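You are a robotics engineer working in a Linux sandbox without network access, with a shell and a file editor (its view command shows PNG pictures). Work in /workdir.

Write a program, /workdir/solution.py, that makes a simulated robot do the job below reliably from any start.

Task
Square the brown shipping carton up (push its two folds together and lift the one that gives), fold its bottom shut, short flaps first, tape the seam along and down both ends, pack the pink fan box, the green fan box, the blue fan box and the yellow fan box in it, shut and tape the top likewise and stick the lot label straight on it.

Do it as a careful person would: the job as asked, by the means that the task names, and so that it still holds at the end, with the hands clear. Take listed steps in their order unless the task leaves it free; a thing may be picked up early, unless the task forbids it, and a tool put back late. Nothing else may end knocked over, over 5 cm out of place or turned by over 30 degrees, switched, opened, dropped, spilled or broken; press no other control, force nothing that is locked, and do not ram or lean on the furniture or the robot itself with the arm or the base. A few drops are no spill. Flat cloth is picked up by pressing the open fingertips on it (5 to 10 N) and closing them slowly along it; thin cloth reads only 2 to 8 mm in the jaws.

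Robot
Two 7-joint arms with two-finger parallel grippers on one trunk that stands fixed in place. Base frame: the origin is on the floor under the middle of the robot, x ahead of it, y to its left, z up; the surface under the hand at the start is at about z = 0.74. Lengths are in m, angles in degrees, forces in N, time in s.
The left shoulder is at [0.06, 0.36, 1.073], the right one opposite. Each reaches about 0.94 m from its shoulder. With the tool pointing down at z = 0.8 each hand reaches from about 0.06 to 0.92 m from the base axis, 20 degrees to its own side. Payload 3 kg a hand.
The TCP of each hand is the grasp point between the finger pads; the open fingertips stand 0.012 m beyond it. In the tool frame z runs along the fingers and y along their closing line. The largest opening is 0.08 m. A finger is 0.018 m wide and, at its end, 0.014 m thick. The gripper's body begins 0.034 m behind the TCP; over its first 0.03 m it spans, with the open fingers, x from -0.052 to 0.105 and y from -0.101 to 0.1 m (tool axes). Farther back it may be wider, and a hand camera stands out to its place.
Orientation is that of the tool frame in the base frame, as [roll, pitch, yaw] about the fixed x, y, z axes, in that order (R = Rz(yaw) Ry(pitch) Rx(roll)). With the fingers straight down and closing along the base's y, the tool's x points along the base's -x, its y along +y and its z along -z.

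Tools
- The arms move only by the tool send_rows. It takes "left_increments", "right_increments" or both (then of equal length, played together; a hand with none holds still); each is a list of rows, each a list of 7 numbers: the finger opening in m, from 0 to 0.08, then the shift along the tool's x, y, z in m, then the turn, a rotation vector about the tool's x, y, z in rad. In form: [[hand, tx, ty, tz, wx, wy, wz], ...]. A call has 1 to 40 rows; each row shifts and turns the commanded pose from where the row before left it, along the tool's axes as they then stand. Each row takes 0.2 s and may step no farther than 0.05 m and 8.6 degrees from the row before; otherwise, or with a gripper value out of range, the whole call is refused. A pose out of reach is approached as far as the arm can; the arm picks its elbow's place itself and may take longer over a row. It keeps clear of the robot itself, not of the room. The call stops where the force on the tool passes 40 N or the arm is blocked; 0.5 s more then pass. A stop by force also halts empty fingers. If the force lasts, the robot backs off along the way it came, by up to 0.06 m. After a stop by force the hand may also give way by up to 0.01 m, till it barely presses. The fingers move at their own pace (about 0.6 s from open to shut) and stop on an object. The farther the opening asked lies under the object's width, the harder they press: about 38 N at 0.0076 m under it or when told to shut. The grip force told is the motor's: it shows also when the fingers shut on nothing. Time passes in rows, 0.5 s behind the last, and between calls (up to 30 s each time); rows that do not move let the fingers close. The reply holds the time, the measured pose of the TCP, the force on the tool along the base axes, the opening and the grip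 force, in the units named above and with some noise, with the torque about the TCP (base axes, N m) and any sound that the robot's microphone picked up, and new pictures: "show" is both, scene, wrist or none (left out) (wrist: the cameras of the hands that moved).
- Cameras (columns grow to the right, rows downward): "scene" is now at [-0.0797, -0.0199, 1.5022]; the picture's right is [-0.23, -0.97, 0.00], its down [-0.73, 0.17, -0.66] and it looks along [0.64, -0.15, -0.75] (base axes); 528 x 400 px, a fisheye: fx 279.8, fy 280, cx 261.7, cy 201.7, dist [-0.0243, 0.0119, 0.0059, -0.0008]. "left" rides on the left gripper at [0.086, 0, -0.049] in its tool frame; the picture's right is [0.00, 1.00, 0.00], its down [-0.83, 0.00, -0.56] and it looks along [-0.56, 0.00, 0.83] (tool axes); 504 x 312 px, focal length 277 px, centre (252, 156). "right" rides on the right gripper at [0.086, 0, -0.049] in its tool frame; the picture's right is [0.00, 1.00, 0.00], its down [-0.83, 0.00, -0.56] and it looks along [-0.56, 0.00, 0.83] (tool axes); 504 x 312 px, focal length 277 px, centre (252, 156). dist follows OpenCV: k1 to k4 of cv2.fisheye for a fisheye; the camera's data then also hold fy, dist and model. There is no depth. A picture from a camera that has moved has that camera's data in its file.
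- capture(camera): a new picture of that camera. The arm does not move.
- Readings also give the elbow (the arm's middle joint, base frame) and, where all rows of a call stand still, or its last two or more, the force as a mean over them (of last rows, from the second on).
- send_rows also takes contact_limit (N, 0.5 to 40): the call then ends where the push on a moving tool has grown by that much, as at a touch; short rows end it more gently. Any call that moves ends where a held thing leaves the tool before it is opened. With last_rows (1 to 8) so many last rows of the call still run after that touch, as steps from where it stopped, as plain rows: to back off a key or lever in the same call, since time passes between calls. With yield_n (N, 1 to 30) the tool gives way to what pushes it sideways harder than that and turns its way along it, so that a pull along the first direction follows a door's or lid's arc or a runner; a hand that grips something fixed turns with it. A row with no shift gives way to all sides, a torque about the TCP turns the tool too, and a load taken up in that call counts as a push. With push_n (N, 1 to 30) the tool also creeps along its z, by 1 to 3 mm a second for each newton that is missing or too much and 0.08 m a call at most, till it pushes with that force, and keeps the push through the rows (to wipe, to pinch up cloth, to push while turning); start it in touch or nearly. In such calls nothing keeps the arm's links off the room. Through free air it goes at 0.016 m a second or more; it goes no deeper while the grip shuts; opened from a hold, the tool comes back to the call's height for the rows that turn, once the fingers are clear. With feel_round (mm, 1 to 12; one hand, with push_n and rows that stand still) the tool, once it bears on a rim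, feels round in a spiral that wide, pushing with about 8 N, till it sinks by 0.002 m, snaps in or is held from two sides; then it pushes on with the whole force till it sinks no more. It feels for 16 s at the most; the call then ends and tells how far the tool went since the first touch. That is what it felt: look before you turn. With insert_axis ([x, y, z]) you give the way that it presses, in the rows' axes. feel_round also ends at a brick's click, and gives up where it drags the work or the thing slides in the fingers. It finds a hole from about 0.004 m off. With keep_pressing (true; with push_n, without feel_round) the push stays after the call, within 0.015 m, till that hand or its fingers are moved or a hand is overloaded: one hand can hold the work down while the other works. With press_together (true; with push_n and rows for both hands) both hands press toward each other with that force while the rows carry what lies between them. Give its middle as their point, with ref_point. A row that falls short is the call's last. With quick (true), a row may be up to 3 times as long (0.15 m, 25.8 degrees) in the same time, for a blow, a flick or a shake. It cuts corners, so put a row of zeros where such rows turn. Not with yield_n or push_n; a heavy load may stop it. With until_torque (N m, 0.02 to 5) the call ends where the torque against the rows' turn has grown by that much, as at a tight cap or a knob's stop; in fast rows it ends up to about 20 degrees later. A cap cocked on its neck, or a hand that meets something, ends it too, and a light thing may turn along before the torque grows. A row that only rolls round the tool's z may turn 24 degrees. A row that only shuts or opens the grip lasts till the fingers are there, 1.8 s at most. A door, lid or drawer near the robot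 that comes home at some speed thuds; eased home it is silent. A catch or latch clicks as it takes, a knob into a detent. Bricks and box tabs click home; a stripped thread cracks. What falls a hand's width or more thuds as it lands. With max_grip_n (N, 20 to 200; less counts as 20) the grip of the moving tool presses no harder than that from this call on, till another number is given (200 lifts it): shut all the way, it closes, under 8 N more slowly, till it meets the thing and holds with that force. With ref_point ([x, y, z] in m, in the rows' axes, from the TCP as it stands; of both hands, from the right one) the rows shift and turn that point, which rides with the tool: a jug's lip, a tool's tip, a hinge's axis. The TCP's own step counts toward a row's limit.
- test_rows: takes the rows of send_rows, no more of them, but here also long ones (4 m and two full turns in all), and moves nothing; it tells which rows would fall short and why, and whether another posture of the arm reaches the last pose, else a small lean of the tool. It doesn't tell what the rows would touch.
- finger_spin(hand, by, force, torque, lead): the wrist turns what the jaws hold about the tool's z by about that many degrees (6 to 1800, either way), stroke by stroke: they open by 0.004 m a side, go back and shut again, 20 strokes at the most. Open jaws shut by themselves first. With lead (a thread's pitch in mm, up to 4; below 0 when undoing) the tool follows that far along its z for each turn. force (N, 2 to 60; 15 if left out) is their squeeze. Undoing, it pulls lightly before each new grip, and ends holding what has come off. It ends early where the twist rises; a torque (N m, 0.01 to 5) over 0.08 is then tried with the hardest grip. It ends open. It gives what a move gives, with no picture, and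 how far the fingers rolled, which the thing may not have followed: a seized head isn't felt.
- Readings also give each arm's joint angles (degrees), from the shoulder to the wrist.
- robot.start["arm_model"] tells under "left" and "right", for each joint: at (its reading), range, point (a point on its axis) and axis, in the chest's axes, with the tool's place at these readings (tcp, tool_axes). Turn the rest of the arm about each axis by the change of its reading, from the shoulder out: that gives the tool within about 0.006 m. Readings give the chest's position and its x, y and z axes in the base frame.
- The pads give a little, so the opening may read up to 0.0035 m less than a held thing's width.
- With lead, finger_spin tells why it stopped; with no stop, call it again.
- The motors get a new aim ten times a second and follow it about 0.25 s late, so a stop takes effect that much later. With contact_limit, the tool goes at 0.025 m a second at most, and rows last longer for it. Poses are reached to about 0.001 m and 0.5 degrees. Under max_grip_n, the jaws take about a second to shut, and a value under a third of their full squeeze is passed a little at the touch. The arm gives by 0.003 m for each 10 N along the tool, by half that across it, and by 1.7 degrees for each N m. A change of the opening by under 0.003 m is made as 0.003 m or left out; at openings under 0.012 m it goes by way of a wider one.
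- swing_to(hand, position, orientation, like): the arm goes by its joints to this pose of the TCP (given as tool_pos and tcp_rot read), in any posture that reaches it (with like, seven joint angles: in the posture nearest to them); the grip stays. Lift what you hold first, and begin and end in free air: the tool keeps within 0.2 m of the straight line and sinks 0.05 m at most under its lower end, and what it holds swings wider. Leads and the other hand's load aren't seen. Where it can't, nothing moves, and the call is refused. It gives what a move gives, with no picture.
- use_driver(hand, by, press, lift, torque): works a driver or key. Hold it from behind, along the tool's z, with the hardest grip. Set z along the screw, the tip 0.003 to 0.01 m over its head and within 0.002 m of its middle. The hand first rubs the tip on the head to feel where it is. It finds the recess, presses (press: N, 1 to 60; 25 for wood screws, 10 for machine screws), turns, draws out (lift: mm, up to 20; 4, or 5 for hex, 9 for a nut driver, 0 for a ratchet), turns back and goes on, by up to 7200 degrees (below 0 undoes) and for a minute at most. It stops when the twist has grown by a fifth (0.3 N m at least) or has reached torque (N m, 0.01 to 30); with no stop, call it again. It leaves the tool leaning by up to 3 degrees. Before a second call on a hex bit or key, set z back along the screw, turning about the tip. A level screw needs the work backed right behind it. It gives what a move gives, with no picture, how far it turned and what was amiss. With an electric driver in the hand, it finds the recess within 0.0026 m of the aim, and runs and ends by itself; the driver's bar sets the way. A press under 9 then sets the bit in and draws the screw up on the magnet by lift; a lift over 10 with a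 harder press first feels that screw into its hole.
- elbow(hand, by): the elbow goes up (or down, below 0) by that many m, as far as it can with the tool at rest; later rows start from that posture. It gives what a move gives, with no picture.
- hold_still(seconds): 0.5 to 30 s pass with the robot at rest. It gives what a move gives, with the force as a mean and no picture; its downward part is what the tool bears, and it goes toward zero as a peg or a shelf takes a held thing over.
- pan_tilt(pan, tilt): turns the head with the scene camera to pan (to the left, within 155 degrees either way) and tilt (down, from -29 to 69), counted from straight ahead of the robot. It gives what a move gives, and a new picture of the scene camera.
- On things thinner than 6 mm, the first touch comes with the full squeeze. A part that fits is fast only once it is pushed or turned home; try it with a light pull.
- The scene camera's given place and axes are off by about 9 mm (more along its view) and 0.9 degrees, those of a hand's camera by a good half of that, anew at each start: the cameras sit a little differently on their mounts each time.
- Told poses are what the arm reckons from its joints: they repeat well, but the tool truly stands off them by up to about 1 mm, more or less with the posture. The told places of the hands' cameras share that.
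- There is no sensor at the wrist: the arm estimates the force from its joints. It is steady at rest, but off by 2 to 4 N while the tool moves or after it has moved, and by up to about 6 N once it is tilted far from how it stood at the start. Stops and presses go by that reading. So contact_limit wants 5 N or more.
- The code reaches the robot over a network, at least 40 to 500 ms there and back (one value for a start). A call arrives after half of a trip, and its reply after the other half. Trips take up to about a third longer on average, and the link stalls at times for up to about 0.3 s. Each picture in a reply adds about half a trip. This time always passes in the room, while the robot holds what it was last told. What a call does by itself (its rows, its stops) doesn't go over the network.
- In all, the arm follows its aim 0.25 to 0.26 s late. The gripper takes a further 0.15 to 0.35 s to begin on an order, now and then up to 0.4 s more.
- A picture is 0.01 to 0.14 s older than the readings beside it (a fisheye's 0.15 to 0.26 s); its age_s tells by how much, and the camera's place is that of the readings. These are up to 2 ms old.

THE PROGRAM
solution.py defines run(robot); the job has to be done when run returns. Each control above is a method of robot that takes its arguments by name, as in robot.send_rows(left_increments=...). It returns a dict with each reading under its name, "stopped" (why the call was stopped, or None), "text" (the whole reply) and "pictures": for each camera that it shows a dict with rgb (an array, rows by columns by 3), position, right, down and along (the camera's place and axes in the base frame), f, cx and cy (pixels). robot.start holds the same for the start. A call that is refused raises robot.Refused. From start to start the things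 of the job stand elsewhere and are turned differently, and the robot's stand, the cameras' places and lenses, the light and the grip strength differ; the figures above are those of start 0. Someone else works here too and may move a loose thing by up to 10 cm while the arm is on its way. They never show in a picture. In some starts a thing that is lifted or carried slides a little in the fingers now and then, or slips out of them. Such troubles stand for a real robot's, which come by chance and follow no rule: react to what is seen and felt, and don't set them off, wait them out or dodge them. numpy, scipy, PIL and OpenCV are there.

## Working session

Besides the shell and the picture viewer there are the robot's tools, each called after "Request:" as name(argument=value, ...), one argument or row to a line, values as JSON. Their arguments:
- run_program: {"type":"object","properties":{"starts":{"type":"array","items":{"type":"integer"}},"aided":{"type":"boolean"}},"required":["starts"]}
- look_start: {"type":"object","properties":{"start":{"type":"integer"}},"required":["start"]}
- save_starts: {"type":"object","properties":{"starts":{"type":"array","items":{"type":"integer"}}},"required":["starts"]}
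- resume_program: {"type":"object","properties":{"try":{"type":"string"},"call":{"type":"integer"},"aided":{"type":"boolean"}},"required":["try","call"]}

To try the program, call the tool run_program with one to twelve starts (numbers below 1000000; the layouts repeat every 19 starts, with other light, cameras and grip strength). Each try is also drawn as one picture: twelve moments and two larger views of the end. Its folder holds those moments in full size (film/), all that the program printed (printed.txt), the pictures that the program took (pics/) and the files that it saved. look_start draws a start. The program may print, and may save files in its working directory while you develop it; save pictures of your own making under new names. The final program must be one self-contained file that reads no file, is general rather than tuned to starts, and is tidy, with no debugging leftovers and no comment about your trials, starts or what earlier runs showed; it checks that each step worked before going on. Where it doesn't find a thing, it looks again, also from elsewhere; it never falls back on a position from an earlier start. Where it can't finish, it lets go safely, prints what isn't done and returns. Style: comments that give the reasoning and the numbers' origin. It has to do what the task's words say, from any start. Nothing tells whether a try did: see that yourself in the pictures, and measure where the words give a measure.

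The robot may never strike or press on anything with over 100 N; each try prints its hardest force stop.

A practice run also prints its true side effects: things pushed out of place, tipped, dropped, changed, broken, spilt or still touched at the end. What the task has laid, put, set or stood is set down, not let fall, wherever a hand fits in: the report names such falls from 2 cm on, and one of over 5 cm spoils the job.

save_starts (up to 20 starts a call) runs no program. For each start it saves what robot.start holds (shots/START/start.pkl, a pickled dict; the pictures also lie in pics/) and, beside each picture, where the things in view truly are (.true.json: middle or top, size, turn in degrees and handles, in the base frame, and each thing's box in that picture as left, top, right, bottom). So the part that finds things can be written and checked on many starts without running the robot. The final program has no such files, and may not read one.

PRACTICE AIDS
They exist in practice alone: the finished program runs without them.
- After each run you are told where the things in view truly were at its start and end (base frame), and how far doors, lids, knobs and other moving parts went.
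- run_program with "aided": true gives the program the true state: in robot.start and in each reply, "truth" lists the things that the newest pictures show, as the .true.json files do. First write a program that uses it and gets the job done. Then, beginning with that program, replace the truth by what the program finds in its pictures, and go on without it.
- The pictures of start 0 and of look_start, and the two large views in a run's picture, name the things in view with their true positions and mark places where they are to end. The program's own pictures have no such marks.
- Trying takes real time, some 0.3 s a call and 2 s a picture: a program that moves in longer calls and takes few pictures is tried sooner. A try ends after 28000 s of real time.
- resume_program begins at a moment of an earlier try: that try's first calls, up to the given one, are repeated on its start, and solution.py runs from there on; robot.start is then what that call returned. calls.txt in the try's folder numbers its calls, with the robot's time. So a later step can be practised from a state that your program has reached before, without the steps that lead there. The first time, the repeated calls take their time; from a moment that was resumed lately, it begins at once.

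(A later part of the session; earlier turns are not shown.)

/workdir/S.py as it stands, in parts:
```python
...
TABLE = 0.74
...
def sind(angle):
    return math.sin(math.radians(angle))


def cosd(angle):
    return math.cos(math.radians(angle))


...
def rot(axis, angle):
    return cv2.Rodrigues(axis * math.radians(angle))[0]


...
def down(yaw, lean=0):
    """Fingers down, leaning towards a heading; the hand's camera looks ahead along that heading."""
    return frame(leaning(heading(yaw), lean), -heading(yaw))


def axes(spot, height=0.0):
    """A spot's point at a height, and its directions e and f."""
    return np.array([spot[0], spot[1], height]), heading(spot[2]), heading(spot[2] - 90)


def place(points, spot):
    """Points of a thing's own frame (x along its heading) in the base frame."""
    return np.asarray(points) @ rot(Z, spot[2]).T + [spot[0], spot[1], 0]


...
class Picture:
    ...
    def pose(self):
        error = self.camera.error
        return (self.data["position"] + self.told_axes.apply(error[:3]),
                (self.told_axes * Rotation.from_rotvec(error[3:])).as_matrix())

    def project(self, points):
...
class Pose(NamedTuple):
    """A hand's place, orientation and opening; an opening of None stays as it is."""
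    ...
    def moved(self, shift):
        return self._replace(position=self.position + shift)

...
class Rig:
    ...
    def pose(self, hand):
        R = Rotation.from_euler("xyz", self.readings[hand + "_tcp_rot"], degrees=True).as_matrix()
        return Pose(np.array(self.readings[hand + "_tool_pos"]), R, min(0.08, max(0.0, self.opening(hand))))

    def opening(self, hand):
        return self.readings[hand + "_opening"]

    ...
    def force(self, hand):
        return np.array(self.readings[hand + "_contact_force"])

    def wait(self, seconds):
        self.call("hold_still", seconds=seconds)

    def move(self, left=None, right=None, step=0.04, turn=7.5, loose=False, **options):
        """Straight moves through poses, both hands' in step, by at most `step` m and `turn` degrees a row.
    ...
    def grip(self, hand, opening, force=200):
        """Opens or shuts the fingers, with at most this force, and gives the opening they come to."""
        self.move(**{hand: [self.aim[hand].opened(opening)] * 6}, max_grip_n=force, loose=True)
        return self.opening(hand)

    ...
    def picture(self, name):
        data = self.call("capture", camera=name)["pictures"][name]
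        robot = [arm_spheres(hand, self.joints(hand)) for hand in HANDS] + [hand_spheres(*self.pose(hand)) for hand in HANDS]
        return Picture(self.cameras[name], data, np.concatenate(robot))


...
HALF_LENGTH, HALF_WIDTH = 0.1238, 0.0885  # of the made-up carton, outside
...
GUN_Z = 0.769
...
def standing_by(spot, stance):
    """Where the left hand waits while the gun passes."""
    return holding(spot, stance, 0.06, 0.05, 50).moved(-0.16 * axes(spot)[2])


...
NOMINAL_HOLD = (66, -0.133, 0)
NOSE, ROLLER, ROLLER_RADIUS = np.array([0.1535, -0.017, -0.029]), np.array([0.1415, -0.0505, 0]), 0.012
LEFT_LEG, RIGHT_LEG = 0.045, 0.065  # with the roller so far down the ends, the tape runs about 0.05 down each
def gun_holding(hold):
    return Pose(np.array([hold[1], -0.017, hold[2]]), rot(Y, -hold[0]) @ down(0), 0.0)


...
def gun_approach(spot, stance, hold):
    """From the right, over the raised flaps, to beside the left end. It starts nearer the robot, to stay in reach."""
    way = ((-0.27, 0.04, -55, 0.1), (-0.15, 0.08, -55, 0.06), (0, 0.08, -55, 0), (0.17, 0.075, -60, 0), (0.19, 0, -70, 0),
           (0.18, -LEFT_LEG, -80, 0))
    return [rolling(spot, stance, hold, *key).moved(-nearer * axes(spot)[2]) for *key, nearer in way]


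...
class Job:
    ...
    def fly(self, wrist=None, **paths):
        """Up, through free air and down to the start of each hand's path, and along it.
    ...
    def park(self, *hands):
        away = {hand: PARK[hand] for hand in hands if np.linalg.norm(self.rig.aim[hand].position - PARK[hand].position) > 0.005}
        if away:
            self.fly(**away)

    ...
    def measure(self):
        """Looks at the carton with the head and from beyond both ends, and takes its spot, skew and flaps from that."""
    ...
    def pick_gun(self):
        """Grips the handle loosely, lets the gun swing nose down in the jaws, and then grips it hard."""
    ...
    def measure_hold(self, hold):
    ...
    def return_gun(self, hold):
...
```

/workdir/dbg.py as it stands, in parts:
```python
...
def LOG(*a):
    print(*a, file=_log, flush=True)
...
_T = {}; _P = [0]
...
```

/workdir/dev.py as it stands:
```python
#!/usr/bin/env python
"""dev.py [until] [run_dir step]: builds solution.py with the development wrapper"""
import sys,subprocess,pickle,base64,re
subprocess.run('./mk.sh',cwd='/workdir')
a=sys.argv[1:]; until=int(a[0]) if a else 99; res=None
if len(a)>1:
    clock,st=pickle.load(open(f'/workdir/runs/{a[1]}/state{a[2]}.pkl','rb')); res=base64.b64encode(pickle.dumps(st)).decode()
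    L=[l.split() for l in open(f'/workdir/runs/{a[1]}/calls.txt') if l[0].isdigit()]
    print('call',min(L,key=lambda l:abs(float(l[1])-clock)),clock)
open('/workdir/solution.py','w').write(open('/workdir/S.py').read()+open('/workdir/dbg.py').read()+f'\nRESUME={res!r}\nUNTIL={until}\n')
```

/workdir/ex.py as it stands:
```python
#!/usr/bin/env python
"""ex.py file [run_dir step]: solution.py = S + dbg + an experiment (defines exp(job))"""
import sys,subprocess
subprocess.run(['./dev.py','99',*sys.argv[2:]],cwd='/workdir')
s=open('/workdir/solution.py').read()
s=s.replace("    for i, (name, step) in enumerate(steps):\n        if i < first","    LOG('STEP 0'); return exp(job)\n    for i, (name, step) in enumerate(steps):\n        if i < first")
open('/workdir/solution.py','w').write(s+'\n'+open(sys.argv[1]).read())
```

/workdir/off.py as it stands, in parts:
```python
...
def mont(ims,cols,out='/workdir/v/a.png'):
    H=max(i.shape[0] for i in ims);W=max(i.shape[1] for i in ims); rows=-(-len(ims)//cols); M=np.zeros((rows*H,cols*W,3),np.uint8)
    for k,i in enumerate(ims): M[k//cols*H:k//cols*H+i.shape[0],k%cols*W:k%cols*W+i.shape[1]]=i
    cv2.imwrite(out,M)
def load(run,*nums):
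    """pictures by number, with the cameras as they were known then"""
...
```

```bash
cd /workdir && grep -n "FIT gun" runs/071_start9/log.txt | sed -n '3,4p' | cut -c1-150; cat > k40.py <<'EOF'
from off import *
import re
ims=[]
for run in ('071_start9','071_start3'):
    L=[l for l in open(f'runs/{run}/log.txt') if l.startswith('FIT gun') and "_r', 'p" in l and l.count("'p")==2]
    l=L[0]; n=int(re.findall(r"'p(\d+)_",l)[0]); v=np.array(l.split('] [')[1].split(']')[0].split(),float); p=load(run,n)[0]
    u,w=np.meshgrid(np.arange(0.0,0.2,0.0004),np.arange(0.08,-0.1,-0.0004))
    pts=place(np.stack([u,w,np.full(u.shape,GUN_Z+0.024)],-1),v); im=cv2.remap(p.data['rgb'][:,:,::-1],np.float32(p.project(pts)),None,cv2.INTER_CUBIC)
    cv2.circle(im,(int(ROLLER[0]/0.0004),int((0.08-ROLLER[1])/0.0004)),30,(0,255,0),1); ims.append(im); print(n,p.pose()[0],v)
mont(ims,2)
EOF
python k40.py
```

```text
172:FIT gun ['p034_r', 'p035_s'] [ 0.6409 -0.5603 10.1829] m0.91 n228 | true [0.639, -0.561, 0.769] 10.0 0 
174:FIT gun ['p036_r', 'p037_s'] [ 0.64   -0.5605 10.1911] m0.89 n109 | true [0.639, -0.561, 0.769] 10.0 0 
34 [ 0.4345 -0.6175  0.9673] [ 0.6409 -0.5603 10.1829]
34 [ 0.3935 -0.6543  0.9694] [ 0.5802 -0.5408 28.8345]
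```

View /workdir/v/a.png

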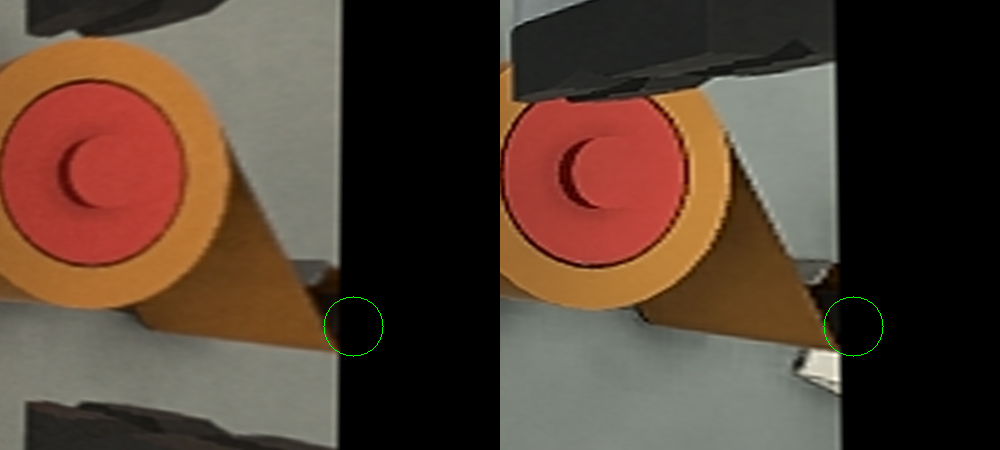

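```bash
cd /workdir && cat > k40.py <<'EOF'
from off import *
import re
ims=[]
for run,v in (('071_start9',(0.639,-0.561,10.2)),('071_start3',(0.5802,-0.5408,28.83))):
    P0=load(run,30)[0]
    for n in (4,5,6):
        p=load(run,n)[0]; p.camera.error=P0.k['cams']['right'][1]
        u,w=np.meshgrid(np.arange(0.02,0.2,0.0005),np.arange(0.07,-0.1,-0.0005))
        pts=place(np.stack([u,w,np.full(u.shape,GUN_Z+0.0)],-1),v); im=cv2.remap(p.data['rgb'][:,:,::-1],np.float32(p.project(pts)),None,cv2.INTER_CUBIC)
        im=np.uint8(255*(im/255)**0.7)
        cv2.circle(im,(int((ROLLER[0]-0.02)/0.0005),int((0.07-ROLLER[1])/0.0005)),24,(0,255,0),1); ims.append(im); print(n,(p.pose()[0]-[v[0],v[1],GUN_Z])@rot(Z,v[2]))
mont(ims,3)
EOF
python k40.py
```

```text
4 [0.1891 0.1373 0.3668]
5 [-0.1461 -0.0241  0.367 ]
6 [-0.2651  0.3931  0.3666]
4 [0.257  0.0116 0.3696]
5 [-0.1182 -0.0149  0.37  ]
6 [-0.0738  0.4197  0.3692]
```

View /workdir/v/a.png

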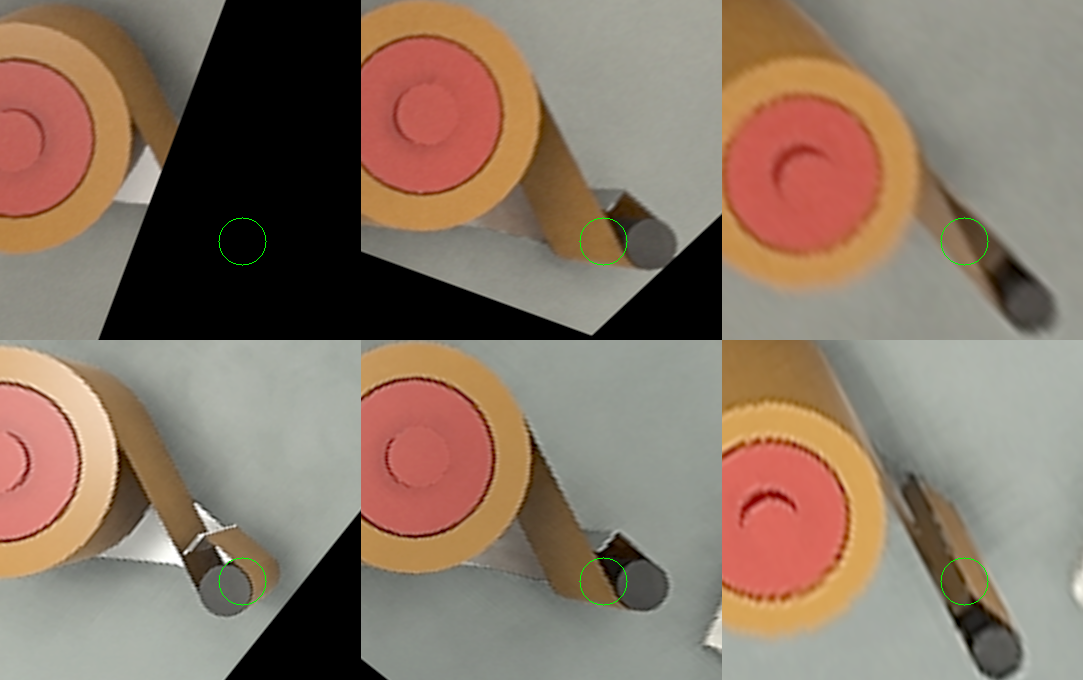

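```bash
cd /workdir && cat > x2.py <<'EOF'
def exp(job):
    rig=job.rig; radius=ROLLER_RADIUS
    job.park("right"); job.pick_gun(); hold=NOMINAL_HOLD
    def H(tag):
        rig.picture('scene'); T=_T['red tape gun']; P=rig.pose('right'); c,h=(np.array(T['centre'])-P.position)@P.R,(np.array(T['handles'][0])-P.position)@P.R
        a=math.degrees(math.atan2((c-h)[2],-(c-h)[0])); m=-(rot(Y,-a)@down(0)@c); return (a,m[0],m[2])
    LOG('picked',np.round(H(''),4),rig.readings['right_finger_force'])
    rig.move(right=rig.aim["right"].moved(Z*0.06),step=0.015); LOG('lifted',np.round(H(''),4),rig.readings['right_finger_force'])
    rig.move(right=gun_approach(job.carton,job.stance,hold)[0],step=0.025)
    def P(tag):
        heard=str(rig.readings.get('heard',''))[:30]; rig.readings['heard']=''
        rig.wait(0.6); F=rig.force('right'); th=H(''); pose=rig.pose('right'); m,e,f=axes(job.carton,0.929); A=np.array([e,f,Z]); out=[]
        for h in (hold,th):
            g=gun_holding(h); out.append((A@((ROLLER-g.position)@g.R@pose.R.T+pose.position-m)*1000).round(0))
        c=_T['brown shipping carton']['centre']
        LOG('P',tag,'meas',out[0],'true',out[1],'F',(A@F).round(1),'hold',round(th[0],1),'carton',(A@(np.array(c)-m)*1000).round(0)[:2],heard)
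    for pitch,push in ((-38,9),(-38,14),(-25,9)):
        hold=job.measure_hold(hold)
        gun,holder=partial(rolling,job.carton,job.stance,hold),partial(holding,job.carton,job.stance); wall=HALF_LENGTH+radius
        job.fly(left=standing_by(job.carton,job.stance),wrist=-175)
        rig.move(right=gun_approach(job.carton,job.stance,hold),step=0.03)
        rig.move(left=holder(0.06,yaw=50),step=0.02); rig.move(left=[holder(-0.008,yaw=50),holder(-0.014)],step=0.005,turn=3)
        if push==9 and pitch==-38: P('free')
        rig.move(right=[gun(wall,-LEFT_LEG,-80,0,6.3),gun(wall,-0.006,-80,0,6.3)],step=0.005)
        if push==9 and pitch==-38: P('left')
        rig.move(right=[gun(HALF_LENGTH-0.008*sind(a)+radius*cosd(a),radius*sind(a)-0.006*cosd(a),-80,a,5.8) for a in range(10,91,10)]+[gun(0.075,radius,-80,90,5.8)],step=0.004)
        rig.move(left=[holder(0.02),standing_by(job.carton,job.stance)],step=0.02)
        rig.move(right=[gun(0.075-0.187*s,radius,(80+pitch)*s-80,90,5.8) for s in np.linspace(0,1,8)[1:]],step=0.006)
        rig.move(left=holder(0.02,0.02),step=0.02); rig.move(left=holder(-0.016,0.02),step=0.004); P('top')
        for k in ((-0.132,-0.001),(-0.145,0),(-0.14,-0.012)): rig.move(right=gun(*k,pitch),step=0.003); P(k)
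        for h in (-0.014,-0.03,-0.045,-0.065): rig.move(right=gun(-wall,h,pitch,180,push),step=0.005); P(h)
        rig.move(right=gun(-wall-0.09,-RIGHT_LEG,pitch),step=0.008); P('off')
        rig.move(right=gun_approach(job.carton,job.stance,hold)[0],left=holder(0.03,0.02))
EOF
./ex.py x2.py 071_start3 5
```

```text
call ['167', '414.9', 's', 'send_rows'] 414.9
```

Request:
resume_program(
  try="071_start3",
  call=167,
  aided=true,
)

```text
start 3: the program ran to its end; ended at 756 s after 156 calls; force stops 0; side effects: pk gun is still touched; picture: runs/072_start3/film.png
truly, at the start (base frame, m): pink fan box middle [0.436, 0.089, 0.759], turned 3.0 degrees; brown shipping carton inside top [0.468, -0.108, 0.828], turned -93.0 degrees; green fan box middle [0.597, 0.103, 0.759], turned -99.0 degrees; blue fan box middle [0.509, 0.209, 0.759], turned 102.0 degrees; yellow fan box middle [0.648, 0.31, 0.759], turned 150.0 degrees; lot label middle [0.684, 0.078, 0.815], turned -84.0 degrees; brown shipping carton back wall middle [0.504, -0.28, 0.752], turned to 178.0 degrees (shut 90.0, open 0.0); brown shipping carton back top flap middle [0.598, -0.284, 0.752], turned to 0.0 degrees (shut 90.0, open 0.0); brown shipping carton front top flap middle [0.606, -0.115, 0.742], turned to 0.0 degrees (shut 90.0, open 0.0); brown shipping carton left top flap middle [0.604, -0.079, 0.749], turned to 0.0 degrees (shut 90.0, open 0.0); brown shipping carton left wall middle [0.514, -0.075, 0.749], turned to 2.0 degrees (shut 90.0, open 0.0); brown shipping carton back bottom flap middle [0.41, -0.275, 0.752], turned to 0.0 degrees (shut 90.0, open 0.0); brown shipping carton front bottom flap middle [0.418, -0.106, 0.742], turned to 0.0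 degrees (shut 90.0, open 0.0); brown shipping carton left bottom flap middle [0.424, -0.071, 0.749], turned to 0.0 degrees (shut 90.0, open 0.0); label feeder middle [0.71, 0.081, 0.777], turned -84.0 degrees; leaflet middle [0.892, -0.296, 0.873], turned -87.0 degrees
truly, at the end (base frame, m): brown shipping carton middle [0.384, -0.181, 0.876], turned -101.0 degrees; pink fan box middle [0.391, 0.17, 0.759], turned 90.0 degrees; brown shipping carton inside top [0.469, -0.198, 0.921], turned -101.0 degrees; green fan box middle [0.615, 0.2, 0.759], turned -97.0 degrees; blue fan box middle [0.509, 0.209, 0.759], turned 102.0 degrees; yellow fan box middle [0.648, 0.31, 0.759], turned 150.0 degrees; lot label middle [0.684, 0.078, 0.815], turned -84.0 degrees; brown shipping carton back bottom flap middle [0.512, -0.205, 0.927], turned to 90.5 degrees (shut 90.0, open 0.0); brown shipping carton front bottom flap middle [0.426, -0.189, 0.927], turned to 90.5 degrees (shut 90.0, open 0.0); brown shipping carton right bottom flap middle [0.454, -0.275, 0.92], turned to 94.4 degrees (shut 90.0, open 0.0); brown shipping carton right wall middle [0.446, -0.317, 0.876], turned to 90.2 degrees (shut 90.0, open 0.0); red tape gun middle [0.301, -0.488, 1.101], turned 86.0 degrees; brown shipping carton front top flap middle [0.385, -0.182, 0.783], turned to 1.6 degrees (shut 90.0, open 0.0); label feeder middle [0.71, 0.081, 0.777], turned -84.0 degrees
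truly, parts that move: brown shipping carton back wall turns from 90 (shut) to 0 (open) degrees: 178 at the start, 45.3 to 178 on the way, 89.9 at the end; brown shipping carton back top flap turns from 90 (shut) to 0 (open) degrees: 0 at the start, 0 to 1.4 on the way, 1.3 at the end; brown shipping carton front top flap turns from 90 (shut) to 0 (open) degrees: 0 at the start, -0.3 to 3.4 on the way, 1.6 at the end; brown shipping carton left top flap turns from 90 (shut) to 0 (open) degrees: 0 at the start, 0 to 0 on the way, -0 at the end; brown shipping carton left wall turns from 90 (shut) to 0 (open) degrees: 2 at the start, 2 to 134.7 on the way, 90.1 at the end; brown shipping carton back bottom flap turns from 90 (shut) to 0 (open) degrees: 0 at the start, 0 to 90.5 on the way, 90.5 at the end; brown shipping carton front bottom flap turns from 90 (shut) to 0 (open) degrees: 0 at the start, 0 to 90.5 on the way, 90.5 at the end; brown shipping carton left bottom flap turns from 90 (shut) to 0 (open) degrees: 0 at the start, 0 to 154.1 on the way, 93.9 at the end
```

```bash
cd /workdir && grep "^P \|^picked\|^lifted\|TRUEHOLD" runs/072_start3/log.txt | sed 's/| true.*TRUE/TRUE/; s/  */ /g' | cut -c1-170
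```

```text
picked [66.0568 -0.1343 0.0034] 38.7
lifted [75.8031 -0.1365 0.0031] 39.0
FIT gun ['p006_l'] [76.2324 -0.1375 0.0046] m0.56 n58 TRUEHOLD 76.5 -0.1362 0.0047
P free meas [180. -3. -42.] true [180. -3. -41.] F [-1.2 0.6 -6.5] hold 76.4 carton [ -0. -91.] 
P left meas [125. -2. -3.] true [125. -2. -1.] F [ 2.9 -0.8 -5.7] hold 76.3 carton [ -0. -91.] rip, rip
P top meas [-118. -0. 7.] true [-116. -13. 6.] F [-2.3 -0.7 -0.8] hold 79.2 carton [ -0. -86.] rip, rip, rip, rip
P (-0.132, -0.001) meas [-136. -2. -1.] true [-135. -12. -1.] F [-2.6 -0.3 -5.8] hold 78.5 carton [ -0. -85.] 
P (-0.145, 0) meas [-147. -3. 1.] true [-146. -14. 1.] F [-2.4 -1.3 -7.5] hold 78.9 carton [ -0. -85.] 
P (-0.14, -0.012) meas [-143. -3. -11.] true [-141. -14. -12.] F [-2.8 -0.5 -7.7] hold 79.1 carton [ -0. -85.] 
P -0.014 meas [-128. -2. -3.] true [-127. -13. -4.] F [-4.6 0.2 -7. ] hold 78.9 carton [ -0. -85.] rip
P -0.03 meas [-128. -2. -19.] true [-127. -13. -20.] F [-4.6 -1.7 -7.1] hold 78.8 carton [ -0. -85.] 
P -0.045 meas [-127. -3. -33.] true [-126. -14. -34.] F [-4.7 -0.8 -5.7] hold 78.7 carton [ -0. -85.] 
P -0.065 meas [-127. -3. -54.] true [-125. -14. -55.] F [-4.9 0.3 -7.3] hold 78.8 carton [ -0. -85.] 
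P off meas [-228. -3. -64.] true [-227. -16. -65.] F [-0.9 1.2 -5.9] hold 79.3 carton [ -0. -85.] snap
FIT gun ['p018_l'] [78.1286 -0.1425 0.0021] m0.57 n59 TRUEHOLD 78.9 -0.1398 0.0029
P top meas [-119. -4. 6.] true [-122. -67. 10.] F [-2.1 0.5 -0.9] hold 91.0 carton [ 1. -86.] snap
P (-0.132, -0.001) meas [-136. -4. -1.] true [-139. -70. 2.] F [-2. -1.2 -7.7] hold 91.6 carton [ 1. -86.] 
P (-0.145, 0) meas [-148. -4. 0.] true [-152. -70. 4.] F [-1.7 -1. -7.3] hold 91.6 carton [ 1. -86.] 
P (-0.14, -0.012) meas [-144. -4. -12.] true [-147. -70. -9.] F [-1.9 -0.9 -6.3] hold 91.6 carton [ 1. -86.] 
P -0.014 meas [-119. -6. 4.] true [-123. -73. 8.] F [-5.7 -2. -7.2] hold 92.0 carton [ 1. -86.] 
P -0.03 meas [-118. -6. -11.] true [-122. -71. -8.] F [-5.2 -1. -7.4] hold 91.5 carton [ 1. -86.] 
P -0.045 meas [-118. -6. -26.] true [-122. -71. -23.] F [-4.6 0.5 -7.2] hold 91.4 carton [ 1. -86.] 
P -0.065 meas [-118. -5. -46.] true [-121. -70. -43.] F [-4.1 0.8 -6.1] hold 91.4 carton [ 1. -86.] 
P off meas [-228. -6. -63.] true [-232. -72. -60.] F [-3.1 -0.8 -8.8] hold 91.7 carton [ 1. -86.] 
FIT gun ['p028_l'] [89.7895 -0.1458 0.0011] m0.75 n60 TRUEHOLD 90.9 -0.1454 0.0011
P top meas [-125. -3. -3.] true [-119. -22. -6.] F [-0.5 -0.4 -3.3] hold 93.9 carton [ -1. -87.] rip, snap
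P (-0.132, -0.001) meas [-139. -4. -0.] true [-132. -22. -3.] F [-4.6 -1. -3.2] hold 93.7 carton [ 0. -87.] 
P (-0.145, 0) meas [-154. -4. -6.] true [-146. -22. -10.] F [-1.4 -1. -6.5] hold 93.8 carton [ 0. -87.] 
P (-0.14, -0.012) meas [-147. -4. -12.] true [-138. -21. -16.] F [-2.4 -2.3 -6.1] hold 93.3 carton [ 0. -87.] 
P -0.014 meas [-133. -4. -3.] true [-125. -22. -7.] F [-3.6 -1.9 -7.6] hold 93.7 carton [ -1. -87.] 
P -0.03 meas [-133. -4. -19.] true [-124. -20. -23.] F [-2.1 -1.1 -7.8] hold 93.1 carton [ -1. -87.] 
P -0.045 meas [-133. -4. -34.] true [-123. -20. -38.] F [-3.1 -0.7 -6.5] hold 93.1 carton [ -1. -87.] 
P -0.065 meas [-132. -4. -53.] true [-123. -20. -57.] F [-0.9 -1.6 -6.2] hold 93.1 carton [ -1. -87.] 
P off meas [-232. -4. -65.] true [-224. -22. -69.] F [-1.9 -1.9 -6.6] hold 93.7 carton [ -1. -87.] 
```

```bash
cd /workdir && cat > k41.py <<'EOF'
from off import *
import sys
def gun_dev(k):
    t=k['truth']; T={x['name']:x for x in (t['things'] if isinstance(t,dict) else t)}.get('red tape gun')
    if not T: return None
    P=Pose(*k['pose']['right']); c,h=(np.array(T['centre'])-P.position)@P.R,(np.array(T['handles'][0])-P.position)@P.R
    return c,h,k['opening']['right']
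for run in sys.argv[1:]:
    for f in sorted(glob.glob(f'runs/{run}/p*.pkl')):
        k=pickle.load(open(f,'rb')); d=gun_dev(k)
        if d and d[2]<0.03 and np.linalg.norm(d[0])<0.2: print(run[4:],f[-14:-4],'cy %.0f hy %.0f o %.1f hold %.0f'%(d[0][1]*1000,d[1][1]*1000,d[2]*1000,math.degrees(math.atan2((d[0]-d[1])[2],-(d[0]-d[1])[0]))),end=' |\n' if run<'072' else ' | ')
EOF
python k41.py 072_start3 | sed 's/start3 //g; s/_scene//g' | fold -w 220; python k41.py 071_start1 071_start4 | head -8
```

```text
p004 cy 18 hy 0 o 22.1 hold 66 | p005 cy 17 hy 0 o 22.1 hold 76 | /p006_left cy 18 hy 0 o 22.1 hold 76 | p007 cy 18 hy 0 o 22.1 hold 76 | p008 cy 22 hy 2 o 22.3 hold 76 | p009 cy 21 hy 1 o 22.1 hold 79 | p010 cy 17 hy -0
 o 22.1 hold 79 | p011 cy 16 hy 0 o 22.1 hold 79 | p012 cy 17 hy -0 o 22.1 hold 79 | p013 cy 12 hy -2 o 22.5 hold 79 | p014 cy 11 hy -2 o 22.7 hold 79 | p015 cy 11 hy -2 o 22.7 hold 79 | p016 cy 10 hy -2 o 22.7 hold 79 |
 p017 cy 11 hy -1 o 22.7 hold 79 | /p018_left cy 11 hy -2 o 22.7 hold 79 | p019 cy 19 hy 1 o 22.1 hold 91 | p020 cy 17 hy 0 o 22.1 hold 92 | p021 cy 17 hy 1 o 22.1 hold 92 | p022 cy 18 hy 1 o 22.1 hold 92 | p023 cy 8 hy 
-3 o 23.1 hold 92 | p024 cy 7 hy -4 o 23.1 hold 92 | p025 cy 7 hy -3 o 23.1 hold 91 | p026 cy 7 hy -3 o 23.1 hold 91 | p027 cy 7 hy -3 o 23.1 hold 92 | /p028_left cy 11 hy -2 o 22.5 hold 91 | p029 cy 27 hy 4 o 22.3 hold 
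94 | p030 cy 25 hy 3 o 22.1 hold 94 | p031 cy 11 hy -2 o 21.8 hold 94 | p032 cy 11 hy -2 o 21.8 hold 93 | p033 cy 7 hy -3 o 22.1 hold 94 | p034 cy 6 hy -4 o 22.1 hold 93 | p035 cy 7 hy -3 o 22.1 hold 93 | p036 cy 6 hy -4
 o 22.1 hold 93 | p037 cy 6 hy -4 o 22.3 hold 94 | start1 /p037_left cy 17 hy 0 o 21.8 hold 84 |
start1 /p038_left cy 8 hy -3 o 23.0 hold 84 |
start1 /p049_left cy 17 hy -1 o 21.8 hold 84 |
start1 /p050_left cy 8 hy -3 o 23.0 hold 84 |
start1 /p061_left cy 17 hy -0 o 21.8 hold 84 |
start1 /p062_left cy 17 hy -0 o 22.2 hold 84 |
start1 /p075_left cy 17 hy 0 o 21.8 hold 83 |
start1 /p076_left cy 8 hy -3 o 23.0 hold 83 |
```

```bash
cd /workdir && cat > x2.py <<'EOF'
def exp(job):
    global NOMINAL_HOLD
    rig=job.rig; radius=ROLLER_RADIUS
    def H():
        rig.picture('scene'); T=_T['red tape gun']; P=rig.pose('right'); c,h=(np.array(T['centre'])-P.position)@P.R,(np.array(T['handles'][0])-P.position)@P.R
        a=math.degrees(math.atan2((c-h)[2],-(c-h)[0])); m=-(rot(Y,-a)@down(0)@c); return np.array([a,m[0],m[2],c[1]])
    def P(tag):
        heard=str(rig.readings.get('heard',''))[:30]; rig.readings['heard']=''
        rig.wait(0.6); F=rig.force('right'); th=H(); pose=rig.pose('right'); m,e,f=axes(job.carton,0.929); A=np.array([e,f,Z]); out=[]
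        for h,dy in ((hold,0),(th,(th[3]-0.0173)*2.05)):
            g=gun_holding(h); out.append((A@((ROLLER+Y*dy-g.position)@g.R@pose.R.T+pose.position-m)*1000).round(0))
        LOG('P',tag,'meas',out[0],'true',out[1],'F',(A@F).round(1),'hold %.1f x %.0f cy %.0f o %.1f'%(th[0],th[1]*1000,th[3]*1000,rig.opening('right')*1000),heard)
    for nominal,pitch,push in PLAN:
        NOMINAL_HOLD=hold=nominal
        job.park("right"); job.pick_gun(); LOG('P picked',nominal,pitch,push,np.round(H(),4),rig.readings['right_finger_force'])
        rig.move(right=rig.aim["right"].moved(Z*0.06),step=0.015)
        rig.move(right=gun_approach(job.carton,job.stance,hold)[0],step=0.025)
        hold=job.measure_hold(hold)
        gun,holder=partial(rolling,job.carton,job.stance,hold),partial(holding,job.carton,job.stance); wall=HALF_LENGTH+radius
        job.fly(left=standing_by(job.carton,job.stance),wrist=-175)
        rig.move(right=gun_approach(job.carton,job.stance,hold),step=0.03)
        rig.move(left=holder(0.06,yaw=50),step=0.02); rig.move(left=[holder(-0.008,yaw=50),holder(-0.014)],step=0.005,turn=3)
        rig.move(right=gun(wall+0.008,-LEFT_LEG,-80),step=0.005); P('free')
        rig.move(right=[gun(wall,-LEFT_LEG,-80,0,6.3),gun(wall,-0.012,-80,0,6.3)],step=0.005); P('left')
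        rig.move(right=[gun(HALF_LENGTH-0.008*sind(a)+radius*cosd(a),radius*sind(a)-0.006*cosd(a),-80,a,5.8) for a in range(0,91,10)]+[gun(0.075,radius,-80,90,5.8)],step=0.004)
        rig.move(left=[holder(0.02),standing_by(job.carton,job.stance)],step=0.02)
        rig.move(right=[gun(0.075-0.187*s,radius,42*s-80,90,5.8) for s in np.linspace(0,1,8)[1:]],step=0.006)
        rig.move(left=holder(0.02,0.02),step=0.02); rig.move(left=holder(-0.016,0.02),step=0.004); P('top')
        rig.move(right=[gun(*k,-38) for k in ((-0.132,-0.001),(-0.145,0))]+[gun(-0.145,0,pitch),gun(-0.14,-0.012,pitch)],step=0.003,turn=3); P('free')
        for h in (-0.014,-0.04,-0.065): rig.move(right=gun(-wall,h,pitch,180,push),step=0.005); P(h)
        rig.move(right=gun(-wall-0.09,-RIGHT_LEG,pitch),step=0.008)
        rig.move(right=gun_approach(job.carton,job.stance,hold)[0],left=holder(0.03,0.02))
        hold=job.measure_hold(hold); job.return_gun(hold); job.measure()
PLAN=(((80,-0.123,0),-38,9),((80,-0.123,0),-15,14),((66,-0.123,0),-38,9))
EOF
./ex.py x2.py 071_start3 5
```

```text
call ['167', '414.9', 's', 'send_rows'] 414.9
```

Request:
resume_program(
  try="071_start3",
  call=167,
  aided=true,
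)

```text
start 3: the program ran to its end; ended at 938 s after 226 calls; force stops 0; side effects: none; picture: runs/073_start3/film.png
truly, at the start (base frame, m): pink fan box middle [0.436, 0.089, 0.759], turned 3.0 degrees; brown shipping carton inside top [0.468, -0.108, 0.828], turned -93.0 degrees; green fan box middle [0.597, 0.103, 0.759], turned -99.0 degrees; blue fan box middle [0.509, 0.209, 0.759], turned 102.0 degrees; yellow fan box middle [0.648, 0.31, 0.759], turned 150.0 degrees; lot label middle [0.684, 0.078, 0.815], turned -84.0 degrees; brown shipping carton back wall middle [0.504, -0.28, 0.752], turned to 178.0 degrees (shut 90.0, open 0.0); brown shipping carton back top flap middle [0.598, -0.284, 0.752], turned to 0.0 degrees (shut 90.0, open 0.0); brown shipping carton front top flap middle [0.606, -0.115, 0.742], turned to 0.0 degrees (shut 90.0, open 0.0); brown shipping carton left top flap middle [0.604, -0.079, 0.749], turned to 0.0 degrees (shut 90.0, open 0.0); brown shipping carton left wall middle [0.514, -0.075, 0.749], turned to 2.0 degrees (shut 90.0, open 0.0); brown shipping carton back bottom flap middle [0.41, -0.275, 0.752], turned to 0.0 degrees (shut 90.0, open 0.0); brown shipping carton front bottom flap middle [0.418, -0.106, 0.742], turned to 0.0 degrees (shut 90.0, open 0.0); brown shipping carton left bottom flap middle [0.424, -0.071, 0.749], turned to 0.0 degrees (shut 90.0, open 0.0); label feeder middle [0.71, 0.081, 0.777], turned -84.0 degrees; leaflet middle [0.892, -0.296, 0.873], turned -87.0 degrees
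truly, at the end (base frame, m): brown shipping carton middle [0.386, -0.182, 0.876], turned -101.0 degrees; pink fan box middle [0.391, 0.17, 0.759], turned 90.0 degrees; brown shipping carton inside top [0.471, -0.198, 0.921], turned -101.0 degrees; green fan box middle [0.615, 0.2, 0.759], turned -97.0 degrees; blue fan box middle [0.509, 0.209, 0.759], turned 102.0 degrees; yellow fan box middle [0.648, 0.31, 0.759], turned 150.0 degrees; lot label middle [0.684, 0.078, 0.815], turned -84.0 degrees; brown shipping carton left bottom flap middle [0.486, -0.121, 0.92], turned to 94.4 degrees (shut 90.0, open 0.0); brown shipping carton right bottom flap middle [0.456, -0.275, 0.92], turned to 94.0 degrees (shut 90.0, open 0.0); brown shipping carton left wall middle [0.494, -0.078, 0.876], turned to 90.2 degrees (shut 90.0, open 0.0); brown shipping carton right wall middle [0.448, -0.318, 0.876], turned to 90.2 degrees (shut 90.0, open 0.0); brown shipping carton back bottom flap middle [0.514, -0.206, 0.927], turned to 90.5 degrees (shut 90.0, open 0.0); brown shipping carton front bottom flap middle [0.428, -0.19, 0.927], turned to 90.5 degrees (shut 90.0, open 0.0); brown shipping carton back wall middle [0.556, -0.214, 0.876], turned to 89.8 degrees (shut 90.0, open 0.0); brown shipping carton left top flap middle [0.494, -0.078, 0.787], turned to -0.0 degrees (shut 90.0, open 0.0); brown shipping carton right top flap middle [0.448, -0.317, 0.787], turned to 0.0 degrees (shut 90.0, open 0.0)
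truly, parts that move: brown shipping carton back wall turns from 90 (shut) to 0 (open) degrees: 178 at the start, 89.8 to 178 on the way, 89.8 at the end; brown shipping carton back top flap turns from 90 (shut) to 0 (open) degrees: 0 at the start, 0 to 1.3 on the way, 0.6 at the end; brown shipping carton front top flap turns from 90 (shut) to 0 (open) degrees: 0 at the start, 0 to 5.9 on the way, 2 at the end; brown shipping carton left top flap turns from 90 (shut) to 0 (open) degrees: 0 at the start, 0 to 0 on the way, -0 at the end; brown shipping carton left wall turns from 90 (shut) to 0 (open) degrees: 2 at the start, 2 to 90.2 on the way, 90.2 at the end; brown shipping carton back bottom flap turns from 90 (shut) to 0 (open) degrees: 0 at the start, 0 to 90.5 on the way, 90.5 at the end; brown shipping carton front bottom flap turns from 90 (shut) to 0 (open) degrees: 0 at the start, 0 to 90.5 on the way, 90.5 at the end; brown shipping carton left bottom flap turns from 90 (shut) to 0 (open) degrees: 0 at the start, 0 to 94.4 on the way, 94.4 at the end
```

```bash
cd /workdir && grep "^P \|TRUEHOLD" runs/073_start3/log.txt | sed 's/| true.*TRUE/TRUE/; s/  */ /g' | cut -c1-170
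```

```text
P picked (80, -0.123, 0) -38 9 [80.6972 -0.1253 0.0031 0.018 ] 38.7
FIT gun ['p005_l'] [80.0922 -0.1266 0.0038] m0.57 n55 TRUEHOLD 80.5 -0.1259 0.0038
P free meas [143. 0. -45.] true [143. -2. -44.] F [-0.2 -1.1 -5.2] hold 80.5 x -125 cy 17 o 22.1 
P left meas [128. 0. -12.] true [135. -2. -9.] F [ 3.6 -0.8 -6.6] hold 80.5 x -125 cy 21 o 22.3 rip, rip
P top meas [-117. 1. 6.] true [-114. -8. 12.] F [-2.5 -0. 0.4] hold 82.0 x -125 cy 20 o 22.1 rip, rip, rip, rip
P free meas [-143. -1. -13.] true [-143. -12. -12.] F [-2.1 -1.3 -7. ] hold 82.6 x -126 cy 18 o 22.1 
P -0.014 meas [-127. 0. -5.] true [-134. -11. -13.] F [-5.8 -1.2 -7.3] hold 82.4 x -126 cy 12 o 22.5 
P -0.04 meas [-126. 0. -31.] true [-133. -10. -39.] F [-5.4 -0.8 -6.4] hold 82.4 x -127 cy 12 o 22.7 
P -0.065 meas [-126. -0. -55.] true [-133. -10. -63.] F [-3.3 -0.6 -8. ] hold 82.4 x -127 cy 12 o 22.7 
FIT gun ['p013_l'] [81.6089 -0.1273 0.0038] m0.53 n50 TRUEHOLD 82.2 -0.1262 0.0045
P picked (80, -0.123, 0) -15 14 [80.4653 -0.1255 0.0033 0.0178] 38.7
FIT gun ['p024_l'] [80.6562 -0.1271 0.0036] m0.57 n56 TRUEHOLD 81.6 -0.1255 0.0026
P free meas [145. 4. -43.] true [143. 2. -41.] F [-1.1 -0.2 -5.1] hold 81.2 x -125 cy 17 o 22.1 snap
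P left meas [128. 4. -10.] true [136. 1. -6.] F [ 3.1 1.2 -5.4] hold 81.4 x -125 cy 21 o 22.3 rip, rip
P top meas [-116. 3. 8.] true [-113. -6. 11.] F [-0.8 -1.4 -2.2] hold 82.8 x -127 cy 20 o 22.1 rip, rip, rip, rip
P free meas [-140. 2. -12.] true [-140. -7. -13.] F [-2.8 -1.6 -7.5] hold 83.0 x -127 cy 17 o 22.1 
P -0.014 meas [-131. 3. -4.] true [-133. -7. -16.] F [-8.5 -2. -7. ] hold 83.1 x -128 cy 11 o 22.7 rip
P -0.04 meas [-130. 3. -30.] true [-133. -5. -42.] F [-6.9 -1.4 -5.6] hold 82.5 x -128 cy 12 o 22.7 rip
P -0.065 meas [-130. 3. -54.] true [-133. -7. -67.] F [-8.1 0.8 -6.4] hold 83.0 x -128 cy 11 o 22.7 
FIT gun ['p032_l'] [81.8874 -0.1309 0.0019] m0.58 n56 TRUEHOLD 83.1 -0.1279 0.0016
P picked (66, -0.123, 0) -38 9 [65.0806 -0.126 0.0039 0.0173] 39.2
FIT gun ['p041_l'] [72.2779 -0.1285 0.0038] m0.63 n80 TRUEHOLD 72.7 -0.1265 0.0039
P free meas [143. 1. -46.] true [142. -1. -44.] F [-1.2 0.1 -6.2] hold 72.5 x -126 cy 17 o 22.1 snap
P left meas [128. 2. -13.] true [135. -0. -9.] F [ 3.8 1.4 -6.7] hold 72.6 x -126 cy 21 o 22.3 rip, rip
P top meas [-116. 1. 5.] true [-115. -11. 12.] F [-1.3 -1.2 -1.6] hold 75.2 x -127 cy 20 o 22.1 rip, rip, rip, rip
P free meas [-141. -0. -12.] true [-142. -12. -11.] F [-2.6 -1.8 -6.9] hold 75.2 x -127 cy 17 o 22.1 
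P -0.014 meas [-126. 0. -5.] true [-134. -11. -12.] F [-5. 0.4 -9.3] hold 75.0 x -127 cy 12 o 22.5 
P -0.04 meas [-126. -0. -31.] true [-135. -14. -39.] F [-4.3 -1.2 -6.5] hold 75.4 x -128 cy 11 o 22.7 
P -0.065 meas [-126. -0. -55.] true [-134. -14. -63.] F [-5.8 -2. -6.9] hold 75.4 x -127 cy 12 o 22.7 
FIT gun ['p049_l'] [73.9375 -0.1307 0.0032] m0.54 n63 TRUEHOLD 75.4 -0.1273 0.0028
```

```bash
cd /workdir && cat > x3.py <<'EOF'
def exp(job):
    global NOMINAL_HOLD
    rig=job.rig; radius=ROLLER_RADIUS; wall=HALF_LENGTH+radius
    def H():
        rig.picture('scene'); T=_T['red tape gun']; P=rig.pose('right'); c,h=(np.array(T['centre'])-P.position)@P.R,(np.array(T['handles'][0])-P.position)@P.R
        a=math.degrees(math.atan2((c-h)[2],-(c-h)[0])); m=-(rot(Y,-a)@down(0)@c); return np.array([a,m[0],m[2],c[1]])
    def P(tag):
        heard=str(rig.readings.get('heard',''))[:30]; rig.readings['heard']=''
        rig.wait(1.5); F=rig.force('right'); th=H(); m,e,f=axes(job.carton,0.929); A=np.array([e,f,Z])
        LOG('P',tag,'F',(A@F).round(1),'L%.1f'%(e@rig.force('left')),'hold %.1f x %.0f cy %.0f o %.1f'%(th[0],th[1]*1000,th[3]*1000,rig.opening('right')*1000),heard)
    NOMINAL_HOLD=hold=(85,-0.124,0)
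    job.park("right"); job.pick_gun(); rig.grip('right',0,29); LOG('P grip',rig.readings['right_finger_force'])
    rig.move(right=rig.aim["right"].moved(Z*0.06),step=0.015)
    for seat in (0,1):
        if seat:
            hold=H()[:3]; turned=rot(Z,job.gun[2]); base=np.array([job.gun[0],job.gun[1],TABLE+radius]); G=turned@rot(Y,90)
            def standing(h,up,o): g=gun_holding(h); return Pose(base+Z*up+G@(g.position-ROLLER),G@g.R,o)
            rig.move(right=[standing(hold,0.15,0),standing(hold,0.02,0)],step=0.03); P('over')
            rig.move(right=standing(hold,0,0),step=0.004); P('stands')
            rig.grip('right',0.0255); P('open')
            for x in (-0.124,-0.119,-0.116,-0.113): rig.move(right=standing((90,x,0),0,0.0255),step=0.002,turn=2,loose=True); P(x)
            rig.grip('right',0,29); P('shut'); rig.move(right=rig.aim["right"].moved(Z*0.06),step=0.015); P('up')
        hold=H()[:3]
        rig.move(right=gun_approach(job.carton,job.stance,hold)[0],step=0.025)
        gun,holder=partial(rolling,job.carton,job.stance,hold),partial(holding,job.carton,job.stance)
        job.fly(left=standing_by(job.carton,job.stance),wrist=-175)
        rig.move(right=gun_approach(job.carton,job.stance,hold),step=0.03)
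        rig.move(left=holder(0.06,yaw=50),step=0.02); rig.move(left=[holder(-0.008,yaw=50),holder(-0.014)],step=0.005,turn=3)
        for d in (-0.008,0.01,0.02,0.03,0.04): rig.move(right=gun(wall-d,-0.04,-80),step=0.005); P(('left',d))
        rig.move(right=[gun(wall+0.03,-0.04,-80),gun(wall+0.03,0.08,-70)],step=0.01); P('back')
        rig.move(left=[holder(0.02),standing_by(job.carton,job.stance)],step=0.02)
        rig.move(right=[gun(0,0.08,-55),gun(-0.17,0.05,-38),gun(-0.17,-0.04,-38)],step=0.03)
        rig.move(left=holder(0.02,0.02),step=0.02); rig.move(left=holder(-0.016,0.02),step=0.004)
        for d in (-0.012,0.005,0.015,0.025,0.035): rig.move(right=gun(-wall+d,-0.04+d*0.8,-38),step=0.005); P(('right',d))
        rig.move(right=gun(-wall-0.09,-RIGHT_LEG,-38),step=0.008); P('back')
        rig.move(right=gun_approach(job.carton,job.stance,hold)[0],left=holder(0.03,0.02))
EOF
./ex.py x3.py 071_start3 5
```

```text
call ['167', '414.9', 's', 'send_rows'] 414.9
```

Request:
resume_program(
  try="071_start3",
  call=167,
  aided=true,
)

```text
start 3: the program crashed; ended at 439 s after 13 calls; force stops 0; side effects: none; picture: runs/074_start3/film.png
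truly, at the start (base frame, m): pink fan box middle [0.436, 0.089, 0.759], turned 3.0 degrees; brown shipping carton inside top [0.468, -0.108, 0.828], turned -93.0 degrees; green fan box middle [0.597, 0.103, 0.759], turned -99.0 degrees; blue fan box middle [0.509, 0.209, 0.759], turned 102.0 degrees; yellow fan box middle [0.648, 0.31, 0.759], turned 150.0 degrees; lot label middle [0.684, 0.078, 0.815], turned -84.0 degrees; brown shipping carton back wall middle [0.504, -0.28, 0.752], turned to 178.0 degrees (shut 90.0, open 0.0); brown shipping carton back top flap middle [0.598, -0.284, 0.752], turned to 0.0 degrees (shut 90.0, open 0.0); brown shipping carton front top flap middle [0.606, -0.115, 0.742], turned to 0.0 degrees (shut 90.0, open 0.0); brown shipping carton left top flap middle [0.604, -0.079, 0.749], turned to 0.0 degrees (shut 90.0, open 0.0); brown shipping carton left wall middle [0.514, -0.075, 0.749], turned to 2.0 degrees (shut 90.0, open 0.0); brown shipping carton back bottom flap middle [0.41, -0.275, 0.752], turned to 0.0 degrees (shut 90.0, open 0.0); brown shipping carton front bottom flap middle [0.418, -0.106, 0.742], turned to 0.0 degrees (shut 90.0, open 0.0); brown shipping carton left bottom flap middle [0.424, -0.071, 0.749], turned to 0.0 degrees (shut 90.0, open 0.0); label feeder middle [0.71, 0.081, 0.777], turned -84.0 degrees; leaflet middle [0.892, -0.296, 0.873], turned -87.0 degrees
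truly, at the end (base frame, m): brown shipping carton middle [0.386, -0.181, 0.876], turned -101.0 degrees; pink fan box middle [0.391, 0.17, 0.759], turned 90.0 degrees; brown shipping carton inside top [0.471, -0.198, 0.921], turned -101.0 degrees; green fan box middle [0.615, 0.2, 0.759], turned -97.0 degrees; blue fan box middle [0.509, 0.209, 0.759], turned 102.0 degrees; yellow fan box middle [0.648, 0.31, 0.759], turned 150.0 degrees; lot label middle [0.684, 0.078, 0.815], turned -84.0 degrees; red tape gun middle [0.593, -0.557, 0.769], turned 32.0 degrees; brown shipping carton left bottom flap middle [0.486, -0.12, 0.92], turned to 93.9 degrees (shut 90.0, open 0.0); brown shipping carton back bottom flap middle [0.525, -0.208, 0.957], turned to 46.9 degrees (shut 90.0, open 0.0); brown shipping carton front bottom flap middle [0.417, -0.187, 0.956], turned to 47.4 degrees (shut 90.0, open 0.0); brown shipping carton left wall middle [0.494, -0.078, 0.876], turned to 90.1 degrees (shut 90.0, open 0.0); brown shipping carton right wall middle [0.448, -0.317, 0.876], turned to 90.1 degrees (shut 90.0, open 0.0); brown shipping carton right top flap middle [0.448, -0.317, 0.787], turned to 0.0 degrees (shut 90.0, open 0.0); brown shipping carton right bottom flap middle [0.456, -0.275, 0.923], turned to 90.4 degrees (shut 90.0, open 0.0); brown shipping carton back wall middle [0.556, -0.214, 0.876], turned to 89.9 degrees (shut 90.0, open 0.0)
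truly, parts that move: brown shipping carton back wall turns from 90 (shut) to 0 (open) degrees: 178 at the start, 89.9 to 178 on the way, 89.9 at the end; brown shipping carton back top flap turns from 90 (shut) to 0 (open) degrees: 0 at the start, 0 to 1.3 on the way, 1.3 at the end; brown shipping carton front top flap turns from 90 (shut) to 0 (open) degrees: 0 at the start, 0 to 0 on the way, 0 at the end; brown shipping carton left top flap turns from 90 (shut) to 0 (open) degrees: 0 at the start, 0 to 0 on the way, -0 at the end; brown shipping carton left wall turns from 90 (shut) to 0 (open) degrees: 2 at the start, 2 to 90.1 on the way, 90.1 at the end; brown shipping carton back bottom flap turns from 90 (shut) to 0 (open) degrees: 0 at the start, 0 to 46.9 on the way, 46.9 at the end; brown shipping carton front bottom flap turns from 90 (shut) to 0 (open) degrees: 0 at the start, 0 to 47.4 on the way, 47.4 at the end; brown shipping carton left bottom flap turns from 90 (shut) to 0 (open) degrees: 0 at the start, 0 to 93.9 on the way, 93.9 at the end
Traceback (most recent call last):
  File "solution.py", line 1968, in run
    LOG('STEP 0'); return exp(job)
                          ~~~^^^^^
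  File "solution.py", line 1994, in exp
    job.park("right"); job.pick_gun(); rig.grip('right',0,29); LOG('P grip',rig.readings['right_finger_force'])
                       ~~~~~~~~~~~~^^
  File "solution.py", line 1705, in pick_gun
    rig.move(right=[pivoting(self.gun, NOMINAL_HOLD, pitch) for pitch in np.linspace(0, NOMINAL_HOLD[0], 14)[1:]], step=0.012)
    ~~~~~~~~^^^^^^^^^^^^^^^^^^^^^^^^^^^^^^^^^^^^^^^^^^^^^^^^^^^^^^^^^^^^^^^^^^^^^^^^^^^^^^^^^^^^^^^^^^^^^^^^^^^^^^^^^^^^^^^^^^
  File "solution.py", line 517, in move
    raise kind(f"a move ended early ({stop})")
<run_path>.Dropped: a move ended early (stopped in row 14 (right hand): the held thing left the tool; the commanded pose is now the measured one)
```

```bash
cd /workdir && grep "^P \|TRUEHOLD\|STOP\|SHORT" runs/074_start3/log.txt | sed 's/| true.*TRUE/TRUE/; s/  */ /g' | cut -c1-170
```

```text
 439.0 send_ exp>pick_gun:1705 R [ 0.52 -0.594 0.895] F[ 1 0 -2] o0.017 J[-32 10 4 138 13 29 -68] STOP stopped in row 14 (right hand): the held thing left the tool; the c
```

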